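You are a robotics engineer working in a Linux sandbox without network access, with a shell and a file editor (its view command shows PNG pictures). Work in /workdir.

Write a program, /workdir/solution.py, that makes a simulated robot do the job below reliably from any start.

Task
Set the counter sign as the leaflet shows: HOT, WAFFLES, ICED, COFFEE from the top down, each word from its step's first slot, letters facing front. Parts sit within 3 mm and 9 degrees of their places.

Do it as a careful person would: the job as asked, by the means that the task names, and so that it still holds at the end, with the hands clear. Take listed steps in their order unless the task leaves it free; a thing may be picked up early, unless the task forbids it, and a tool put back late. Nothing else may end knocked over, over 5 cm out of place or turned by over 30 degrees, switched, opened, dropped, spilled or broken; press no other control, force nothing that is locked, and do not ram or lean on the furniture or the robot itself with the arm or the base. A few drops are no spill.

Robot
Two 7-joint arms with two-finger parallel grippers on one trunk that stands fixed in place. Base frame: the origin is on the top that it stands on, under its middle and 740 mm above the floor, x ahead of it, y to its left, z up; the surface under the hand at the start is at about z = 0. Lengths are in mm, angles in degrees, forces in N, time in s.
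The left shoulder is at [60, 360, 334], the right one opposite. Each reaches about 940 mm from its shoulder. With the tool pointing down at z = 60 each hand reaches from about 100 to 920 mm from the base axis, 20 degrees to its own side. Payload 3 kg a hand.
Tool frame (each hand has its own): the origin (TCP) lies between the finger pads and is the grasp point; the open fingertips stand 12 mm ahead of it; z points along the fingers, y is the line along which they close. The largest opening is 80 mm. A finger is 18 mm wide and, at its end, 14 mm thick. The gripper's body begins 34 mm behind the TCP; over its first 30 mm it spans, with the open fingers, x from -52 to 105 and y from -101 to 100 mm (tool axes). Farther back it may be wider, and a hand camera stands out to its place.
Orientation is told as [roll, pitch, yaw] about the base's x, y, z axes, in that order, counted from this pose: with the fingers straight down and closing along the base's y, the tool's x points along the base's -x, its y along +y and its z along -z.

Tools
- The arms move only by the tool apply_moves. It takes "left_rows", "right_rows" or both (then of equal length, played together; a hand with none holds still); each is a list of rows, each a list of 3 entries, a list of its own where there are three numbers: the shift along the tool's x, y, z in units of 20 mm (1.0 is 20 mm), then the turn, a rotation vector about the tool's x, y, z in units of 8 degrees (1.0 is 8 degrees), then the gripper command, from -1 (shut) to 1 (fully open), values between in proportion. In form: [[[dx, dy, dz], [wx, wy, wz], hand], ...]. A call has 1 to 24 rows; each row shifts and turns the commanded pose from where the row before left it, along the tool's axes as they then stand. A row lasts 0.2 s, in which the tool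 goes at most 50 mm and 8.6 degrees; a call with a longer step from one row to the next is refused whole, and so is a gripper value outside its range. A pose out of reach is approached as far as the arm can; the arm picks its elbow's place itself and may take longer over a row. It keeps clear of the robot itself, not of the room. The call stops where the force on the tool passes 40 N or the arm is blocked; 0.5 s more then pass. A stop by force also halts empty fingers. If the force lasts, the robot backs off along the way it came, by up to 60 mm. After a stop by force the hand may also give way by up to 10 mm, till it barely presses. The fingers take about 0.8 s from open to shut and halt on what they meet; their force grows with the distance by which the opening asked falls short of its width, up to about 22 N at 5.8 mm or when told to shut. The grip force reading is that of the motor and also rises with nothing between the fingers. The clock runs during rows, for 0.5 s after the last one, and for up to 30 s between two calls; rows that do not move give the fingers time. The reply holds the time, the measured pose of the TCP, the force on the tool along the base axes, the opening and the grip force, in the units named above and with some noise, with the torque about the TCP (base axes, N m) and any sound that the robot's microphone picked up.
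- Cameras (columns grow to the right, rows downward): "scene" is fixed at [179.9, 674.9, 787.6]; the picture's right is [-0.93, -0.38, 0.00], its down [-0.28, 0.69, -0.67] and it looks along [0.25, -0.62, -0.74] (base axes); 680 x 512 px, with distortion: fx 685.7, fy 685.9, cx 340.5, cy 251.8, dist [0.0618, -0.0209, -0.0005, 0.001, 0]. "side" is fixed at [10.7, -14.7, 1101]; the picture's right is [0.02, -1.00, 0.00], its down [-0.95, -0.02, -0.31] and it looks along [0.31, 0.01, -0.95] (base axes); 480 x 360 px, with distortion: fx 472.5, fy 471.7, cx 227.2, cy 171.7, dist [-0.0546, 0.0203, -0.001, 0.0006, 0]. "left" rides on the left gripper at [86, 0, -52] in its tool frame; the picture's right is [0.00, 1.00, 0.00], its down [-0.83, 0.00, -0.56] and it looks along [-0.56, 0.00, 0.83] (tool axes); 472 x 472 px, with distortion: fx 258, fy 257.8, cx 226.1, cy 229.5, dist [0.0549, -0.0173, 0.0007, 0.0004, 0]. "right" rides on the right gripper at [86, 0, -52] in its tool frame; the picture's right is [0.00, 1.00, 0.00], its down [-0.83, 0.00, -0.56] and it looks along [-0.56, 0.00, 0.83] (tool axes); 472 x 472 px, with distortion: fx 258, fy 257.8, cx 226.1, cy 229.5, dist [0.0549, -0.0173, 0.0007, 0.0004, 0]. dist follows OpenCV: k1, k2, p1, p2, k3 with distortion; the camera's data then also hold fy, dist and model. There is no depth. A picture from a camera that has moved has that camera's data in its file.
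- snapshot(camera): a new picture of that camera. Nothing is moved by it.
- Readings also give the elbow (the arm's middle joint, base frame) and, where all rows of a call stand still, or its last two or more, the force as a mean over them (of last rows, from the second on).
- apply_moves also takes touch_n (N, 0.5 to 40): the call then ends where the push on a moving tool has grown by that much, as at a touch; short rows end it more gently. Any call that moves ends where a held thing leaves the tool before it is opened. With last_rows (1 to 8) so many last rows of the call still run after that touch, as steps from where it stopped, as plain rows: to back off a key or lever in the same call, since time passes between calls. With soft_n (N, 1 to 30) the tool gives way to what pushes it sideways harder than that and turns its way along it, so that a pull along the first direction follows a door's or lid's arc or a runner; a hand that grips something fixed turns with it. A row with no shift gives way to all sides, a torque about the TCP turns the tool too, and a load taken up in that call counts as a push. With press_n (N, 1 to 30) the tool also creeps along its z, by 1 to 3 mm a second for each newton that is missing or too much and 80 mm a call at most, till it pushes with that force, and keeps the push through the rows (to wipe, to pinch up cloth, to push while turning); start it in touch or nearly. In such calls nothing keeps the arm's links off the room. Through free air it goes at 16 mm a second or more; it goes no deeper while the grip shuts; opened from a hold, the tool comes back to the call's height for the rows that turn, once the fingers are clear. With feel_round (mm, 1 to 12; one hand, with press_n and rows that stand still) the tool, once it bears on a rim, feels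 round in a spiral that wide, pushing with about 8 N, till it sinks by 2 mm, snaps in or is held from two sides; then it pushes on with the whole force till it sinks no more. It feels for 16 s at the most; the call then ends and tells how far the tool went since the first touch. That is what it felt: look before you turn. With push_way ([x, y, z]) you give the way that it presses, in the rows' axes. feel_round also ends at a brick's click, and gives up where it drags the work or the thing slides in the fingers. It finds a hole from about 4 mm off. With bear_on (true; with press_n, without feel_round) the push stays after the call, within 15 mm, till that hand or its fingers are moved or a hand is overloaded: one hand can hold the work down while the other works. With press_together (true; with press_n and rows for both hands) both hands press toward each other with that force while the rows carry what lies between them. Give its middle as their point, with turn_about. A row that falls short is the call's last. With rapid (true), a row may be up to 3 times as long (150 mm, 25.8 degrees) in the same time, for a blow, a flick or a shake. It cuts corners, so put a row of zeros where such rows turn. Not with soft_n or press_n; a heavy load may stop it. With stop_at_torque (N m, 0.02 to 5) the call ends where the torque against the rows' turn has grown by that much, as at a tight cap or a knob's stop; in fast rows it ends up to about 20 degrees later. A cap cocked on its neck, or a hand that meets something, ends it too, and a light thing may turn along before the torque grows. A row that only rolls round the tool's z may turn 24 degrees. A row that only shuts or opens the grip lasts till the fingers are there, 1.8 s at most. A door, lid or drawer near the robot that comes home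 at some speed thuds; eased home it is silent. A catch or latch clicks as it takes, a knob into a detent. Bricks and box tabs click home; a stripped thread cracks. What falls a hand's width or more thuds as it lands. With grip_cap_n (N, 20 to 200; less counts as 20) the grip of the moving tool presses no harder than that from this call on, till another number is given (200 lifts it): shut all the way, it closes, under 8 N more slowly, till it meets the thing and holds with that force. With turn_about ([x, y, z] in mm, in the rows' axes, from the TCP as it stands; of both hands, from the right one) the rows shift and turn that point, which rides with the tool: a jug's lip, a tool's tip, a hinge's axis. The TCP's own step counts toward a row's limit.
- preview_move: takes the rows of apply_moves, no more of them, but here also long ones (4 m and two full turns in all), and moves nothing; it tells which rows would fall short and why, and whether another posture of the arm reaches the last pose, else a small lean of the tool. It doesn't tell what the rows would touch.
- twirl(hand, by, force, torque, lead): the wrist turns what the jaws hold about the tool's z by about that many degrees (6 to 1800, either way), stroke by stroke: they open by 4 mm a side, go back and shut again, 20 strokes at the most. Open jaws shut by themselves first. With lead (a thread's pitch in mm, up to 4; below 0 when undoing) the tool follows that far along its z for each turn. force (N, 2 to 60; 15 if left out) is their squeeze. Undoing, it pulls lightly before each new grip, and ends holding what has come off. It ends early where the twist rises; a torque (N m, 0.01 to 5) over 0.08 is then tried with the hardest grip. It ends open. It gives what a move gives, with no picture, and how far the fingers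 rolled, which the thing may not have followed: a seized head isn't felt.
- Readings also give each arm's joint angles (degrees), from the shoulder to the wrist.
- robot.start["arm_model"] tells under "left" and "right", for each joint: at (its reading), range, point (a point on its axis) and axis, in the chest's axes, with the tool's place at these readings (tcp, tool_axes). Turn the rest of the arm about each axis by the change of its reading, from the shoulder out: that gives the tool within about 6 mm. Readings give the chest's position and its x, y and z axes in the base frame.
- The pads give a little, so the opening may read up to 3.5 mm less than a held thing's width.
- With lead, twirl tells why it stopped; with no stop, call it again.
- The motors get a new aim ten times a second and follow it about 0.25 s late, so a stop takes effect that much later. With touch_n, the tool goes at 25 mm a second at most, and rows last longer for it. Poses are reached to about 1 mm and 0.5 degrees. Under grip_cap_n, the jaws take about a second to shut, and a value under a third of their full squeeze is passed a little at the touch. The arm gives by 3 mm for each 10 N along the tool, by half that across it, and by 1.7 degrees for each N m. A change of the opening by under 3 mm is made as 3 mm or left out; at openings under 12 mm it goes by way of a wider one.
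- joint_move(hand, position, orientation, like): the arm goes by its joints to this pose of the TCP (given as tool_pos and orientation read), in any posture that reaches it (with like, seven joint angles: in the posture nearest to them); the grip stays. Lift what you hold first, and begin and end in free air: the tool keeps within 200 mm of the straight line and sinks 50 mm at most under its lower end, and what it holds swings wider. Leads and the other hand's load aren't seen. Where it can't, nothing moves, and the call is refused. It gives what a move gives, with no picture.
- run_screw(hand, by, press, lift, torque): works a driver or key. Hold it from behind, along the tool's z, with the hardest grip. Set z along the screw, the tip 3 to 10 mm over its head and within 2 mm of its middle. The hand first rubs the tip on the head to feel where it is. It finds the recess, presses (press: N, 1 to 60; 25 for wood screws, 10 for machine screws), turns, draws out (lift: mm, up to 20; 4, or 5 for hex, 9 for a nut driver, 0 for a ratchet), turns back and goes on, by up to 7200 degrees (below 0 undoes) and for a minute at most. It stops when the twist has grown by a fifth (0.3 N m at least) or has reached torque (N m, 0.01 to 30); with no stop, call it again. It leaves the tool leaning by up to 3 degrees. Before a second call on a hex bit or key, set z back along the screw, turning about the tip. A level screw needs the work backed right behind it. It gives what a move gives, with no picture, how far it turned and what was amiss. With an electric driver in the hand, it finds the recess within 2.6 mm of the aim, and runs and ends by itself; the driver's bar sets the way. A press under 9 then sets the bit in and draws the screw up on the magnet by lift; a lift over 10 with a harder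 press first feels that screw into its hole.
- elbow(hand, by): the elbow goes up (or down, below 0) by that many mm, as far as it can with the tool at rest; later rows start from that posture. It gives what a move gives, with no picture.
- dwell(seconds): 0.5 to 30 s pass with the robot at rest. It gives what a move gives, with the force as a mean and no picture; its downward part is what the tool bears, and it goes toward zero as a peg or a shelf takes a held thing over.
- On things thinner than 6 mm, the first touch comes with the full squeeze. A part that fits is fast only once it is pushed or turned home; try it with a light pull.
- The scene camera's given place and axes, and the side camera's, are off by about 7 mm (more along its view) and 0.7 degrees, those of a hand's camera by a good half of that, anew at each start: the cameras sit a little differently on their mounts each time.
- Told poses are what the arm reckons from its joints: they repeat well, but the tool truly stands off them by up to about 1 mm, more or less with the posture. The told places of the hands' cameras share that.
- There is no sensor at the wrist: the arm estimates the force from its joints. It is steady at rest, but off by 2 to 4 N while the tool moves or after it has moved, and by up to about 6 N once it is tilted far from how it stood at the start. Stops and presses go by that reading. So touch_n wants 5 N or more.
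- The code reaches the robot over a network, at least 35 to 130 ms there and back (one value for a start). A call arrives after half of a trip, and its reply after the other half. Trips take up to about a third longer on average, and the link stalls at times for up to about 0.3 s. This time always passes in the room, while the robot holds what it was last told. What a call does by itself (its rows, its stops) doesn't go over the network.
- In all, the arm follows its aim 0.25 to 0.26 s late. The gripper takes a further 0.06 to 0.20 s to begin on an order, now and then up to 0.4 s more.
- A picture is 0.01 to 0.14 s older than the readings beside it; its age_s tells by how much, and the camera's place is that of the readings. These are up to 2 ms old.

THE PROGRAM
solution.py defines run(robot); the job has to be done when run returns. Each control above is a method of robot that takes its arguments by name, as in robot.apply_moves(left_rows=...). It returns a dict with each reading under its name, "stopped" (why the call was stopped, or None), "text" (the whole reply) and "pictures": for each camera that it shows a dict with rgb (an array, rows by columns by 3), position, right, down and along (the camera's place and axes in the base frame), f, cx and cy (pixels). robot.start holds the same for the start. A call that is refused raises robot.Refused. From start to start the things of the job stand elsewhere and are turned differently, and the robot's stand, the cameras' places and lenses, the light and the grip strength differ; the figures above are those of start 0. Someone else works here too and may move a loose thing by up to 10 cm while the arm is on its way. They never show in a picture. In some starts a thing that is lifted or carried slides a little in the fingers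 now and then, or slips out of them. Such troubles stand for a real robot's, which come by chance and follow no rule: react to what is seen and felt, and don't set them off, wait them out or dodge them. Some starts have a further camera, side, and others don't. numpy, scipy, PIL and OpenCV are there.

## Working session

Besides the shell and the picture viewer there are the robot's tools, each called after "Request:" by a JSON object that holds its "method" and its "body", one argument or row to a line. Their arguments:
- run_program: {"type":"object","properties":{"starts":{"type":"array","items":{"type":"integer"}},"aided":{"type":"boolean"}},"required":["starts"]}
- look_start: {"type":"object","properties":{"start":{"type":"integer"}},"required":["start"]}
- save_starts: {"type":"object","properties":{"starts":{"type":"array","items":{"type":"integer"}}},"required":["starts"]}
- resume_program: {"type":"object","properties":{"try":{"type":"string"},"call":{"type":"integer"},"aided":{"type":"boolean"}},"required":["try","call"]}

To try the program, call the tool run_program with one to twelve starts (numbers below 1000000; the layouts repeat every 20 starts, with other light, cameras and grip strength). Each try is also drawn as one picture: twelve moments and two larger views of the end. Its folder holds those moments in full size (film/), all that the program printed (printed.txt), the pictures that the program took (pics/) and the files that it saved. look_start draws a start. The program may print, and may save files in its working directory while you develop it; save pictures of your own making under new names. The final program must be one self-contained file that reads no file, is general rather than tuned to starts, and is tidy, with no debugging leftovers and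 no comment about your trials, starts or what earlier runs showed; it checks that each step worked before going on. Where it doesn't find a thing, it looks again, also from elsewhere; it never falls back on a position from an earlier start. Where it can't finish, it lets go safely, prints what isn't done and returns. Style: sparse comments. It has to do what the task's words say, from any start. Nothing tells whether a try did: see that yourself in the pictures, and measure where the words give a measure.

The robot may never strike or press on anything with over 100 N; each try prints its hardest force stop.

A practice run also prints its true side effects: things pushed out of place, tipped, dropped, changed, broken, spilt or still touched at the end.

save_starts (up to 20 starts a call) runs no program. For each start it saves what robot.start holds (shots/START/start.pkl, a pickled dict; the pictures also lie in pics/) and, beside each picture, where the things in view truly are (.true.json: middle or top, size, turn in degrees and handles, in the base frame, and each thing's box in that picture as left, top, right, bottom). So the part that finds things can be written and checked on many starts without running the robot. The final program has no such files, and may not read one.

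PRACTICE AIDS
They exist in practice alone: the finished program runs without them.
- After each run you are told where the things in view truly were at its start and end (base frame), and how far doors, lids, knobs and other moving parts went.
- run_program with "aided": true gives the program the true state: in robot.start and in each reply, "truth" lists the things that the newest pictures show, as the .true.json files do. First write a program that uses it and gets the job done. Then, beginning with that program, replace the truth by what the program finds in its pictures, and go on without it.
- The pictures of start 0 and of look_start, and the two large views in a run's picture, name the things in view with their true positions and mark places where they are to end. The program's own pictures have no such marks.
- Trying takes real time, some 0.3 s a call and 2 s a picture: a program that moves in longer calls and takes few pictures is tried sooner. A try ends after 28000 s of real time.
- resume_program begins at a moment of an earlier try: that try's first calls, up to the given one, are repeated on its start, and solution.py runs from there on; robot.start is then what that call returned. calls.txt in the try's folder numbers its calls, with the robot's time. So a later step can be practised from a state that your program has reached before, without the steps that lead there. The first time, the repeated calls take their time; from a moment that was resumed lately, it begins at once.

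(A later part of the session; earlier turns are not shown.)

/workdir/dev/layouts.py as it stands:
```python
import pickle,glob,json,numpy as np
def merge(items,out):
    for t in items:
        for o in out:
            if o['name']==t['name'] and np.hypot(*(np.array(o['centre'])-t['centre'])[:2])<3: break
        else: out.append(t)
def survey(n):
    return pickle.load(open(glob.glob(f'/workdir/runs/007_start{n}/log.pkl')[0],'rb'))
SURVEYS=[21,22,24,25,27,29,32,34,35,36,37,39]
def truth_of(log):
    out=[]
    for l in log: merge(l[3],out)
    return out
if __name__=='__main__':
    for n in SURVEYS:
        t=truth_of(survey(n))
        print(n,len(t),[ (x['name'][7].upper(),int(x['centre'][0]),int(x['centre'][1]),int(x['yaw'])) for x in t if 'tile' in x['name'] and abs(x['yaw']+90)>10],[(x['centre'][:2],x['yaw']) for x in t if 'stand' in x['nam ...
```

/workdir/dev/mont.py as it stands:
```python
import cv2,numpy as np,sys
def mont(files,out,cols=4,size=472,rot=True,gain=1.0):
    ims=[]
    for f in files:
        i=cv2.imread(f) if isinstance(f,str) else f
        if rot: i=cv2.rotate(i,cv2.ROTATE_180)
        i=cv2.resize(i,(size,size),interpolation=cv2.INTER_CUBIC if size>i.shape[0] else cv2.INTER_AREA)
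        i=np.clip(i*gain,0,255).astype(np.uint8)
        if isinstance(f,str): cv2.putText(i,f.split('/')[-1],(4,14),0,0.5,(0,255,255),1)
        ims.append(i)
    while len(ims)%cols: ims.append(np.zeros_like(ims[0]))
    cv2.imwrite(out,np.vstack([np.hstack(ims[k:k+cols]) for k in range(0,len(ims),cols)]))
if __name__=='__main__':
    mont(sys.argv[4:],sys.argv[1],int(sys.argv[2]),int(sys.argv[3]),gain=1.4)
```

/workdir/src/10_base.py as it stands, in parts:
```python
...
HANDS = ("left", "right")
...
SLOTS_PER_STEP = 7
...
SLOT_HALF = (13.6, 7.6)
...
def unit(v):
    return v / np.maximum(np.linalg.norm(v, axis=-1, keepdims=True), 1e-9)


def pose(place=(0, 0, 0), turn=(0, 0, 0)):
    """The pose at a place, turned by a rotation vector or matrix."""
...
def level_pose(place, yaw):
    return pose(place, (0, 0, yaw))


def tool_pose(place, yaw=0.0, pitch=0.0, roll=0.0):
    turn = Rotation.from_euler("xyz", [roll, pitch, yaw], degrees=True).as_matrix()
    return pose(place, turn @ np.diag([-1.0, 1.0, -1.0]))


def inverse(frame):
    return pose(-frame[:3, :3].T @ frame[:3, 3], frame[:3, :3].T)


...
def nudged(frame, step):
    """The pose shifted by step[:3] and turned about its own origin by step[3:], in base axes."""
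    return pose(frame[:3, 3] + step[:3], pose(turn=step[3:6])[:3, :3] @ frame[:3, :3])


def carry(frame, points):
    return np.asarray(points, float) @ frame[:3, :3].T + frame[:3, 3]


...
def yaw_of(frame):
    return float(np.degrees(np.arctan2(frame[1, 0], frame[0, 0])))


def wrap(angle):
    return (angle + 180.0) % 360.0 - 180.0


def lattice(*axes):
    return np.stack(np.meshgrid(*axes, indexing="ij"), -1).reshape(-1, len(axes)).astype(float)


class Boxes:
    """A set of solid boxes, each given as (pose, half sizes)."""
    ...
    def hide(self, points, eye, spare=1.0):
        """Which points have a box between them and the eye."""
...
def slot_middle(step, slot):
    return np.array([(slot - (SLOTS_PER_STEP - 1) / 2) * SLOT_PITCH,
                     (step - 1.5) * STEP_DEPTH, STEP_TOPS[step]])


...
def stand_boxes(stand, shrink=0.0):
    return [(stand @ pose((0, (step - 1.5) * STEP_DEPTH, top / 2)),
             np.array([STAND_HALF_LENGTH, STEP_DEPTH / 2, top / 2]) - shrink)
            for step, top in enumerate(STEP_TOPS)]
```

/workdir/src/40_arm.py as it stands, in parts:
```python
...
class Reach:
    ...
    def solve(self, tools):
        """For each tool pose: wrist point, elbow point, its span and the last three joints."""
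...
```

View /workdir/view/a.png

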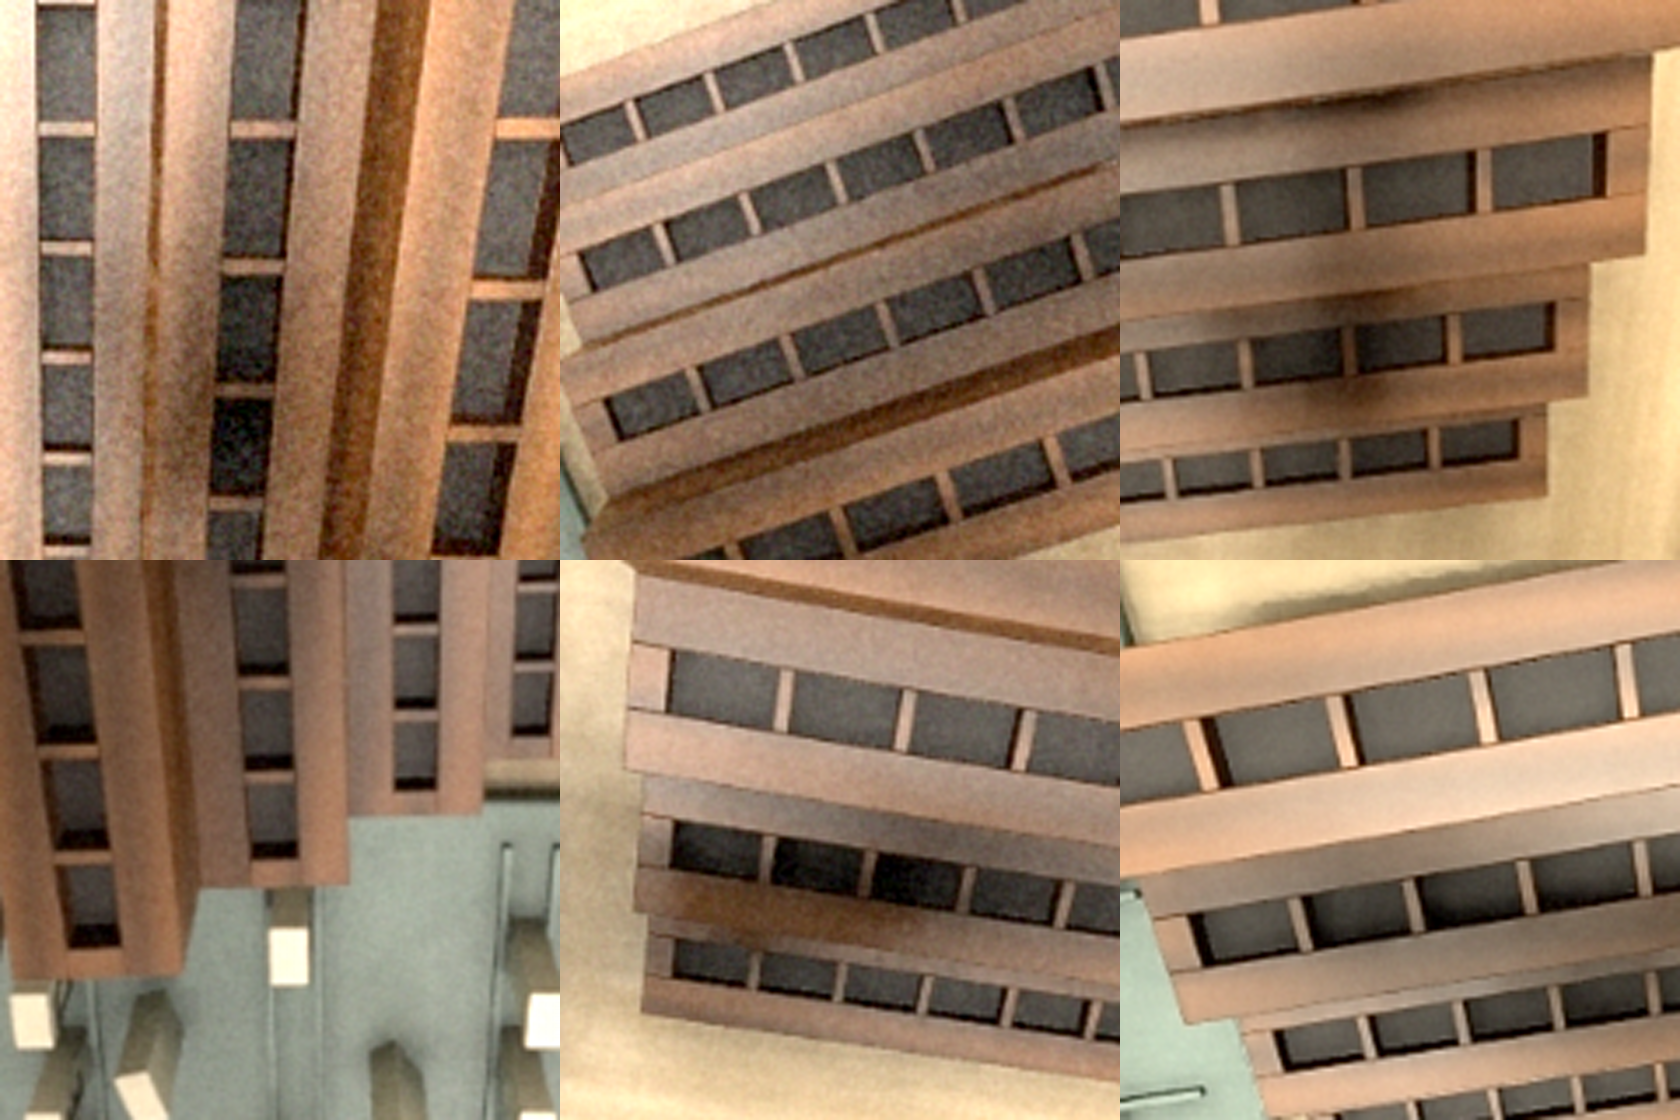

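```bash
cd /workdir; cat > src/20_view.py <<'E'


# ---------------------------------------------------------------- pictures

def finger_boxes(tool, gap):
    """The two fingers as boxes: the pad, and the link that flares out behind it."""
    return [(tool @ pose((0, side * (gap / 2 + out), z), (side * lean, 0, 0)), np.array(half))
            for side in (-1, 1)
            for out, z, lean, half in ((7.5, 0.0, 0, (10.5, 8.0, 13.0)),
                                       (24.0, -24.0, 38, (14.0, 13.0, 28.0)))]


class Camera:
    """A lens at a pose, whose axes are the picture's right and down and the line of sight."""

    def __init__(self, picture, frame):
        self.focal = np.array([picture["f"], picture.get("fy", picture["f"])])
        self.centre = np.array([picture["cx"], picture["cy"]])
        self.lens = np.array(picture.get("dist", np.zeros(5)), float)
        self.size = np.array(picture["rgb"].shape[1::-1])
        self.frame = frame

    @property
    def eye(self):
        return self.frame[:3, 3]

    def project(self, points, frame=None):
        frame = self.frame if frame is None else frame
        seen = (points - frame[:3, 3]) @ frame[:3, :3]
        flat = np.clip(seen[..., :2] / np.maximum(seen[..., 2:], 1e-3), -1.3, 1.3)
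        x, y = flat[..., 0], flat[..., 1]
        k1, k2, p1, p2, k3 = self.lens
        r2 = x * x + y * y
        bent = flat * (1 + r2 * (k1 + r2 * (k2 + r2 * k3)))[..., None]
        bent[..., 0] += 2 * p1 * x * y + p2 * (r2 + 2 * x * x)
        bent[..., 1] += 2 * p2 * x * y + p1 * (r2 + 2 * y * y)
        return bent * self.focal + self.centre

    def rays(self, pixels):
        matrix = np.array([[self.focal[0], 0, self.centre[0]],
                           [0, self.focal[1], self.centre[1]], [0, 0, 1]])
        flat = cv2.undistortPoints(np.reshape(pixels, (-1, 1, 2)).astype(float), matrix, self.lens)
        return unit(np.c_[flat[:, 0], np.ones(len(flat))]) @ self.frame[:3, :3].T

    def frames(self, pixels, margin=4):
        return ((pixels > margin) & (pixels < self.size - margin - (0, BODY_ROWS))).all(axis=-1)


class View(Camera):
    """A picture of a hand's camera, with the hand as it stood."""

    def __init__(self, picture, mount, tool, gap):
        axes = np.column_stack([picture[name] for name in ("right", "down", "along")])
        self.told = pose(picture["position"], axes)
        super().__init__(picture, self.told @ mount)
        self.tool = tool
        self.fingers = finger_boxes(tool, gap)
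        self.rgb = picture["rgb"].astype(np.float32)
        self.grey = self.rgb.mean(axis=2)
        self.red = np.ascontiguousarray(self.rgb[..., 0])

    def sample(self, image, pixels):
        grid = pixels.astype(np.float32).reshape(-1, pixels.shape[-2], 2)
        values = cv2.remap(image, grid, None, cv2.INTER_LINEAR, borderMode=cv2.BORDER_REPLICATE)
        return values.reshape(pixels.shape[:-1] + image.shape[2:])

    def shows(self, points, solids=()):
        hidden = Boxes(self.fingers + list(solids)).hide(points, self.eye)
        return self.frames(self.project(points)) & ~hidden

    def plan(self, image, middle, half, height, step):
        """The picture laid onto a level square, rows along x, and where that is valid."""
        ticks = np.arange(-half, half + step / 2, step)
        points = lattice(ticks + middle[0], ticks + middle[1], [height])
        pixels = self.project(points).reshape(len(ticks), len(ticks), 2)
        valid = self.frames(pixels) & (self.sample(self.finger_mask(), pixels) == 0)
        return self.sample(image, pixels), valid

    def finger_mask(self):
        mask = np.zeros(self.grey.shape, np.uint8)
        for frame, half in self.fingers:
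            corners = self.project(carry(frame, lattice(*[(-1, 1)] * 3) * half))
            cv2.fillConvexPoly(mask, cv2.convexHull(corners.astype(np.int32)), 255)
        return mask


# ---------------------------------------------------------------- fitting models to edges

def rectangle_edges(middle, u, v, pieces=1):
    """The sides of a rectangle with half sides u and v, as rows of (middle, half length, inward)."""
    parts = (np.arange(pieces) + 0.5) / pieces * 1.6 - 0.8
    return np.array([(middle + side * b + part * a, a * 0.8 / pieces, -side * unit(b))
                     for a, b in ((u, v), (v, u)) for side in (-1, 1) for part in parts])


def placed_edges(frame, edges):
    result = edges @ frame[:3, :3].T
    result[:, 0] += frame[:3, 3]
    return result


def measure_edges(view, image, edges, reach, signed):
    """Finds each edge in the picture: a pixel on it, its normal and its contrast."""
    middle, end, bright = (view.project(edges[:, 0] + by) for by in (0, edges[:, 1], edges[:, 2]))
    along = end - middle
    normal = unit(along[:, ::-1] * (1, -1))
    normal *= np.where(((bright - middle) * normal).sum(axis=1) < 0, -1, 1)[:, None]
    across = np.arange(-reach - 2, reach + 2.1, 0.5)
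    pixels = (middle[:, None, None] + np.linspace(-1, 1, 9)[:, None, None] * along[:, None, None]
              + across[:, None] * normal[:, None, None])
    profile = view.sample(image, pixels).mean(axis=1)
    slope = ndimage.gaussian_filter1d(profile, 1.4, axis=1, order=1)
    slope = np.where(np.reshape(signed, (-1, 1)), slope, np.abs(slope))
    peak = (slope * np.exp(-0.4 * (across / reach) ** 2))[:, 4:-4].argmax(axis=1) + 4
    rows = np.arange(len(edges))
    before, top, after = (slope[rows, peak + i] for i in (-1, 0, 1))
    fine = np.clip(0.5 * (before - after) / np.minimum(before - 2 * top + after, -1e-6), -1, 1)
    contrast = 5 * top / (profile[rows, peak] + 8) * (top >= np.maximum(before, after) * 0.97)
    return middle + (across[peak] + 0.5 * fine)[:, None] * normal, normal, contrast


class Fit:
    """Moves a model until its edges lie on those of the pictures.

    freedom holds how far each of the pose's six coordinates may be off, along the given axes;
    mount_freedom the same for the camera on its hand.
    """

    def __init__(self, frame, sights, freedom, reaches, mount_freedom=(0,) * 6, axes=np.eye(3)):
        self.guess, self.axes = frame, axes
        spread = np.r_[freedom, mount_freedom].astype(float)
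        self.step = np.zeros(12)
        self.share, self.count, self.contrast = 0.0, 0, 0.0
        self.error = spread.copy()
        free = np.flatnonzero(spread)
        sights = [s for s in sights if len(s[2])]
        for reach in reaches if sights else ():
            found = [self._measure(*sight, reach) for sight in sights]
            contrast = np.concatenate([f[-1] for f in found])
            trust = np.clip(contrast / 0.15 - 0.25, 0, 1)
            for _ in range(3):
                misses = self._misses(found, self.step)
                slopes = np.stack([(self._misses(found, self.step + 0.01 * np.eye(12)[i]) - misses)
                                   / 0.01 for i in free], axis=1)
                weight = trust / (1 + (misses / (0.25 * reach)) ** 2) ** 2 / 0.3 ** 2
                normal = slopes.T @ (slopes * weight[:, None]) + np.diag(spread[free] ** -2)
                pull = slopes.T @ (misses * weight) + self.step[free] / spread[free] ** 2
                self.step[free] -= np.linalg.solve(normal, pull)
            self.agree = (np.abs(self._misses(found, self.step)) < 0.9) & (trust > 0.3)
            self.share, self.count = self.agree.mean(), int(self.agree.sum())
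            self.contrast = float(np.median(contrast))
            self.error[free] = np.sqrt(np.diag(np.linalg.inv(normal)))
        self.frame, self.mount = self._poses(self.step)

    def _poses(self, step):
        motion = np.r_[self.axes @ step[:3], self.axes @ step[3:6]]
        return nudged(self.guess, motion), pose(step[6:9], step[9:])

    def _measure(self, view, image, edges, signed, reach):
        frame, mount = self._poses(self.step)
        as_seen = view.frame @ inverse(view.frame @ mount) @ frame
        return (view, edges[:, 0]) + measure_edges(
            view, image, placed_edges(as_seen, edges), reach, signed)

    def _misses(self, found, step):
        frame, mount = self._poses(step)
        return np.concatenate([
            ((view.project(carry(frame, points), view.frame @ mount) - pixels) * normal).sum(axis=1)
            for view, points, pixels, normal, _ in found])


def visible_edges(view, frame, edges, solids):
    world = placed_edges(frame, edges)
    probes = world[:, None, 0] + np.array([(-1, 0), (1, 0), (0, -1.5), (0, 1.5)]) @ world[:, 1:]
    return view.shows(probes, solids).all(axis=1)


# ---------------------------------------------------------------- the stand

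def slot_rims(taken=()):
    rims = np.concatenate([
        rectangle_edges(slot_middle(step, slot), *np.diag(SLOT_HALF + (0,))[:2])
        for step in range(len(STEP_TOPS)) for slot in range(SLOTS_PER_STEP)
        if (step, slot) not in taken])
    rims[:, 2] *= -1
    return rims


def fit_stand(stand, views, solids=(), taken=(), reaches=(4, 2.5, 1.5), mount_freedom=(0,) * 6):
    rims = slot_rims(taken)
    solids = list(solids) + stand_boxes(stand, shrink=0.3)
    sights = [(view, view.red, rims[visible_edges(view, stand, rims, solids)], True)
              for view in views]
    return Fit(stand, sights, (20, 20, 0.3, 0, 0, 10), reaches, mount_freedom)


def find_stand(view, middle, half=330.0, step=3.0):
    """Searches a square of the table for the rows of dark slots. Returns the best poses."""
    shade = np.log(view.red + 8)
    plans = [view.plan(shade, middle, half, top, step) for top in STEP_TOPS]
    size = len(plans[0][0])
    ticks = (np.arange(size) - (size - 1) / 2) * step
    results = []
    for yaw in np.arange(-180.0, 180.0, 3.0):
        turn = cv2.getRotationMatrix2D(((size - 1) / 2,) * 2, yaw, 1)
        score = 0
        for level, (image, valid) in enumerate(plans):
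            image = cv2.warpAffine(image.T.copy(), turn, (size, size))
            valid = cv2.warpAffine(valid.T.astype(np.float32), turn, (size, size)) > 0.99
            bar = cv2.blur(image, (7, 3))
            rim = np.minimum(np.roll(bar, 5, axis=0), np.roll(bar, -5, axis=0))
            web = cv2.dilate(cv2.blur(image, (1, 3)), np.ones((1, 2)))
            web = np.minimum(np.roll(web, 5, axis=1), np.roll(web, -5, axis=1))
            dark = np.clip(np.minimum(rim - bar, 2 * (web - bar)), -0.1, 0.4) * valid
            for slot in range(SLOTS_PER_STEP):
                x, y = np.rint(slot_middle(level, slot)[:2] / step).astype(int)
                score = score + np.roll(dark, (-y, -x), axis=(0, 1))
        row, column = np.unravel_index(score.argmax(), score.shape)
        place = carry(level_pose((*middle, 0), yaw), (ticks[column], ticks[row], 0))
        results.append((score.max(), level_pose(place, yaw)))
    return sorted(results, key=lambda result: -result[0])
E
sed -i 's/^GRIP_DEPTH = .*/&\nBODY_ROWS = 10  # of a hand camera'"'"'s picture, which show the hand itself/' src/10_base.py
cat > dev/lib.py <<'E'
import glob,sys,pickle,time
sys.path.insert(0,'/workdir/dev')
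for f in sorted(glob.glob('/workdir/src/[0-8]*.py')):
    exec(compile(open(f).read(),f,'exec'))
from layouts import *
from mont import mont
np.set_printoptions(precision=2,suppress=True,linewidth=170)
def view_of(l,mount=np.eye(4)):
    h,tag,r,truth,pic=l
    ro,pi,ya=r[h+'_orientation']
    v=View(pic,mount,tool_pose(r[h+'_tool_pos'],ya,pi,ro),r[h+'_finger_gap']); v.hand=h; v.tag=tag
    return v
def canvas(v,k=2,gain=None):
    im=v.rgb[...,::-1]; im=255*np.clip(im/np.percentile(im,99.5),0,1)**.8
    return cv2.resize(im,None,fx=k,fy=k,interpolation=cv2.INTER_CUBIC).clip(0,255).astype(np.uint8).copy()
def draw_box(im,v,frame,half,col=(0,255,0),k=2):
    c=lattice(*[(-1,1)]*3); p=((v.project(carry(frame,c*half))+.5)*k-.5)
    for i in range(8):
        for j in range(i):
            if np.abs(c[i]-c[j]).sum()==2: cv2.line(im,tuple((p[i]*16).astype(int)),tuple((p[j]*16).astype(int)),col,1,cv2.LINE_AA,4)
def draw_edges(im,v,edges,col=(0,255,0),k=2):
    a=(v.project(edges[:,0]-edges[:,1])+.5)*k-.5;b=(v.project(edges[:,0]+edges[:,1])+.5)*k-.5
    for p,q in zip(a,b): cv2.line(im,tuple((p*16).astype(int)),tuple((q*16).astype(int)),col,1,cv2.LINE_AA,4)
E
cat > dev/t_stand.py <<'E'
from lib import *
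for n in SURVEYS:
    log=survey(n); st=[t for t in truth_of(log) if 'stand' in t['name']][0]
    for h in HANDS:
        vs=[view_of(l) for l in log if l[0]==h and l[1] in 'def']
        t=time.time(); r=find_stand(vs[0],(350,0)); t=time.time()-t
        s=r[0][1]
        other=[x[0] for x in r if abs(wrap(yaw_of(x[1])-yaw_of(s)))>10][0]
        print(n,h,'%.1f %.1f'%(r[0][0],other),s[:2,3]-st['centre'][:2],'%.1f'%wrap(yaw_of(s)-st['yaw']),'%.1fs'%t)
E
cd dev; python3 t_stand.py
```

```text
21 left 9.2 2.1 [  0. -35.] 0.0 1.0s
21 right 10.1 2.2 [-6.  1.] 0.0 1.0s
22 left 10.4 2.2 [ 4.78 -5.73] 0.0 1.0s
22 right 9.7 2.3 [-3.89  0.74] 0.0 0.9s
24 left 11.2 1.9 [ 0.1  -2.36] -1.0 1.0s
24 right 10.8 2.3 [-2.88 -2.68] -1.0 0.9s
25 left 11.2 2.4 [-2.67 -2.46] -1.0 1.0s
25 right 4.3 1.5 [-49. -61.] 2.0 1.0s
27 left 11.2 2.4 [-10.   2.] 0.0 1.0s
27 right 11.2 2.4 [-1. -4.] 0.0 1.0s
29 left 10.4 2.4 [-0.8 -1.1] 2.0 1.0s
29 right 11.2 2.3 [ 2.2  -0.94] 2.0 1.0s
32 left 11.0 2.0 [-6.03  1.81] 1.0 1.0s
32 right 9.7 3.2 [ 0.27 -3.87] 1.0 1.0s
34 left 10.2 2.6 [-0.34  1.74] 2.0 1.0s
34 right 10.9 2.6 [-3.03 -4.4 ] 2.0 1.1s
35 left 10.4 2.2 [-2. -5.] -1.0 1.0s
35 right 11.2 2.4 [ 4. -8.] -1.0 0.9s
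36 left 11.2 2.6 [-6. -3.] 0.0 0.9s
36 right 10.4 2.6 [-3.  3.] 0.0 0.9s
37 left 11.2 2.4 [ 2. -3.] 0.0 0.9s
37 right 11.2 2.4 [-1. -3.] 0.0 0.9s
39 left 11.2 2.1 [-3. -2.] 0.0 0.9s
39 right 10.0 1.9 [-3.  4.] 0.0 1.0s
```

```bash
cd /workdir; python3 - <<'E'
import re
s=open('src/20_view.py').read()
s=s.replace("""            dark = np.clip(np.minimum(rim - bar, 2 * (web - bar)), -0.1, 0.4) * valid
""","""            dark = np.clip(np.minimum(rim - bar, 2 * (web - bar)), -0.4, 0.4) * valid
            dark = cv2.dilate(dark, np.ones((3, 3))) + dark
""")
open('src/20_view.py','w').write(s)
E
cat > dev/t_stand.py <<'E'
from lib import *
res={}
for n in SURVEYS:
    log=survey(n); st=[t for t in truth_of(log) if 'stand' in t['name']][0]
    for h in HANDS:
        vs=[view_of(l) for l in log if l[0]==h and l[1] in 'def']
        rs=[find_stand(v,(350,0))[0] for v in vs]
        s=max(rs,key=lambda r:r[0])[1]
        t=time.time()
        mount=np.eye(4)
        # each view alone first
        f=fit_stand(s,vs,reaches=(9,6,4,2.5,1.5),mount_freedom=(5,5,5,.6,.6,.6))
        t=time.time()-t
        print(n,h,[('%.0f'%r[0],int(np.hypot(*(r[1][:2,3]-st['centre'][:2])))) for r in rs],f.frame[:2,3]-st['centre'][:2],'%.1f'%wrap(yaw_of(f.frame)-st['yaw']),'mount',f.step[6:],'share %.2f %d'%(f.share,f.count),f.error[[0,1,6,7,8]],'%.1fs'%t)
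        res[n,h]=(f.frame,f.mount)
pickle.dump(res,open('/workdir/dev/calib.pkl','wb'))
E
cd dev; python3 t_stand.py
```

```text
21 left [('20', 3), ('18', 3), ('21', 1)] [ 0.98 -0.83] -0.5 mount [ 2.48 -1.04  5.6  -0.31 -0.01  0.09] share 0.98 326 [0.07 0.07 0.22 0.21 0.28] 0.1s
21 right [('20', 6), ('22', 3), ('21', 5)] [-2.41 -0.31] 0.3 mount [-2.46  2.78  1.77 -0.04  0.15 -0.8 ] share 0.97 308 [0.24 0.07 0.19 0.22 0.3 ] 0.1s
22 left [('21', 7), ('22', 6), ('22', 7)] [-0.35  0.31] -0.5 mount [ 1.16 -3.62  1.65  0.04  0.06 -0.14] share 0.97 317 [0.19 0.06 0.23 0.21 0.29] 0.1s
22 right [('21', 4), ('21', 1), ('19', 2)] [-1.47  0.99] -0.2 mount [-1.68  0.53  5.95  0.09  0.53 -0.49] share 0.96 324 [0.04 0.05 0.22 0.19 0.28] 0.1s
24 left [('22', 2), ('22', 0), ('22', 2)] [-0.11 -0.33] -0.2 mount [ 1.46  1.5  -1.87 -0.03  0.03  0.11] share 0.96 321 [0.08 0.04 0.3  0.19 0.28] 0.1s
24 right [('22', 3), ('22', 6), ('18', 8)] [0.83 0.8 ] -0.2 mount [ 0.5   7.5   3.44  0.34  0.34 -0.  ] share 0.95 293 [0.32 0.06 0.38 0.21 0.3 ] 0.1s
25 left [('22', 3), ('22', 3), ('21', 3)] [ 0.84 -0.38] 0.0 mount [-1.83  0.29  2.1   0.03  0.27 -0.4 ] share 0.98 317 [0.3  0.08 0.19 0.17 0.29] 0.1s
25 right [('12', 10), ('10', 45), ('10', 7)] [-0.53 -1.95] 0.1 mount [-0.3  -2.29 14.52 -0.47  0.25 -0.68] share 0.96 311 [0.13 0.07 0.22 0.17 0.28] 0.1s
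27 left [('22', 10), ('22', 8), ('22', 7)] [-7.74 -3.56] -0.5 mount [-3.33  0.54 -2.34 -0.46 -0.2   0.46] share 0.54 179 [0.34 0.31 0.43 0.28 0.36] 0.1s
27 right [('22', 4), ('22', 4), ('22', 1)] [ 0.38 -0.44] 0.0 mount [-0.57  1.83 -3.01 -0.07  0.36  0.01] share 0.98 322 [0.04 0.07 0.23 0.19 0.29] 0.1s
29 left [('21', 1), ('22', 1), ('22', 1)] [-0.06 -0.32] -0.1 mount [ 0.26  0.45 -0.31 -0.09 -0.04  0.96] share 0.93 306 [0.19 0.04 0.21 0.2  0.3 ] 0.1s
29 right [('22', 2), ('22', 2), ('22', 1)] [ 1.04 -0.48] 0.9 mount [-1.56 -3.25 -2.91 -0.56  0.46 -0.32] share 0.97 326 [0.04 0.04 0.23 0.2  0.28] 0.1s
32 left [('22', 6), ('21', 2), ('21', 4)] [ 0.51 -0.72] -0.7 mount [-1.15  3.4  -4.3  -0.42 -0.13  0.16] share 0.95 316 [0.06 0.12 0.23 0.23 0.28] 0.1s
32 right [('20', 3), ('20', 3), ('20', 2)] [-1.45 -1.29] 0.5 mount [ 1.7  -1.64  3.57 -0.17  0.23 -0.93] share 0.98 296 [0.24 0.11 0.2  0.22 0.3 ] 0.1s
34 left [('21', 1), ('18', 4), ('21', 3)] [ 0.37 -0.24] 0.7 mount [  0.35   0.94 -11.07  -0.42   0.12  -0.3 ] share 0.97 291 [0.2  0.16 0.25 0.19 0.31] 0.1s
34 right [('22', 5), ('22', 3), ('22', 5)] [-0.02  1.54] 0.2 mount [ 2.01 -1.13  1.83 -0.5   0.2   0.16] share 0.94 291 [0.05 0.17 0.25 0.19 0.29] 0.1s
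35 left [('21', 5), ('20', 5), ('22', 4)] [0.19 0.62] 0.0 mount [ 2.1  -1.44 -4.15 -0.4   0.39  0.23] share 0.98 312 [0.19 0.09 0.21 0.22 0.29] 0.1s
35 right [('22', 8), ('21', 4), ('22', 2)] [ 1.19 -1.99] 0.2 mount [ 4.24 -0.51 -1.07  0.27  0.11 -0.09] share 0.94 309 [0.04 0.08 0.22 0.22 0.28] 0.1s
36 left [('22', 6), ('21', 4), ('22', 3)] [-0.71 -0.06] 0.1 mount [ 0.73  1.64  7.32  0.09 -0.22  0.66] share 0.97 299 [0.17 0.11 0.19 0.18 0.3 ] 0.1s
36 right [('22', 4), ('22', 3), ('22', 4)] [-1.68  0.8 ] 0.1 mount [ 0.57  1.87 -9.35 -0.06 -0.51 -0.24] share 0.97 307 [0.04 0.11 0.23 0.19 0.29] 0.1s
37 left [('22', 3), ('22', 7), ('22', 4)] [ 0.74 -0.79] 0.8 mount [ 2.19 -1.28 -5.51  0.14 -0.2  -0.62] share 0.98 328 [0.17 0.05 0.21 0.19 0.3 ] 0.1s
37 right [('22', 3), ('22', 1), ('22', 5)] [-1.22  1.86] -0.0 mount [ 3.65 -0.71  0.64 -0.11 -0.08 -0.11] share 0.96 322 [0.05 0.05 0.25 0.2  0.28] 0.1s
39 left [('22', 3), ('22', 3), ('22', 2)] [ 0.2  -0.79] -0.1 mount [-0.32 -2.52  0.37 -0.45  0.26  0.21] share 0.98 327 [0.06 0.07 0.22 0.21 0.27] 0.1s
39 right [('20', 5), ('22', 6), ('21', 3)] [-0.18  1.08] -0.3 mount [-1.95  0.22  2.38  0.   -0.15  0.57] share 0.98 312 [0.25 0.08 0.2  0.22 0.3 ] 0.1s
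```

```bash
cd /workdir/dev; python3 - <<'E'
from lib import *
log=pickle.load(open('../runs/005_start0/log.pkl','rb'))
print([l[0] for l in log])
ims=[]
for l in log:
    if l[0] in('hover','around','shut','lifted','over','low'):
        v=view_of(('left',)+tuple(l)); im=canvas(v,2)
        for b in v.fingers: draw_box(im,v,*b) if l[0] in('hover','lifted') else 0
        ims.append(im)
mont(ims[:6],'../view/a.png',3,640)
v=view_of(survey(37)[0]); im=canvas(v,5)
cv2.imwrite('../view/b.png',cv2.rotate(im[1500:2100],cv2.ROTATE_180)[:,200:2160])
E
```

```text
['hover', 'around', 'shut', 'lifted', 'over', 'over2', 'low', 'down 0 0', 'down 0.6 0', 'down 1.2 0', 'down -0.6 0', 'down -1.2 0', 'down 0 0.6', 'down 0 1.2', 'down 0 -0.6', 'down 0 -1.2', 'feel', 'open', 'up']
```

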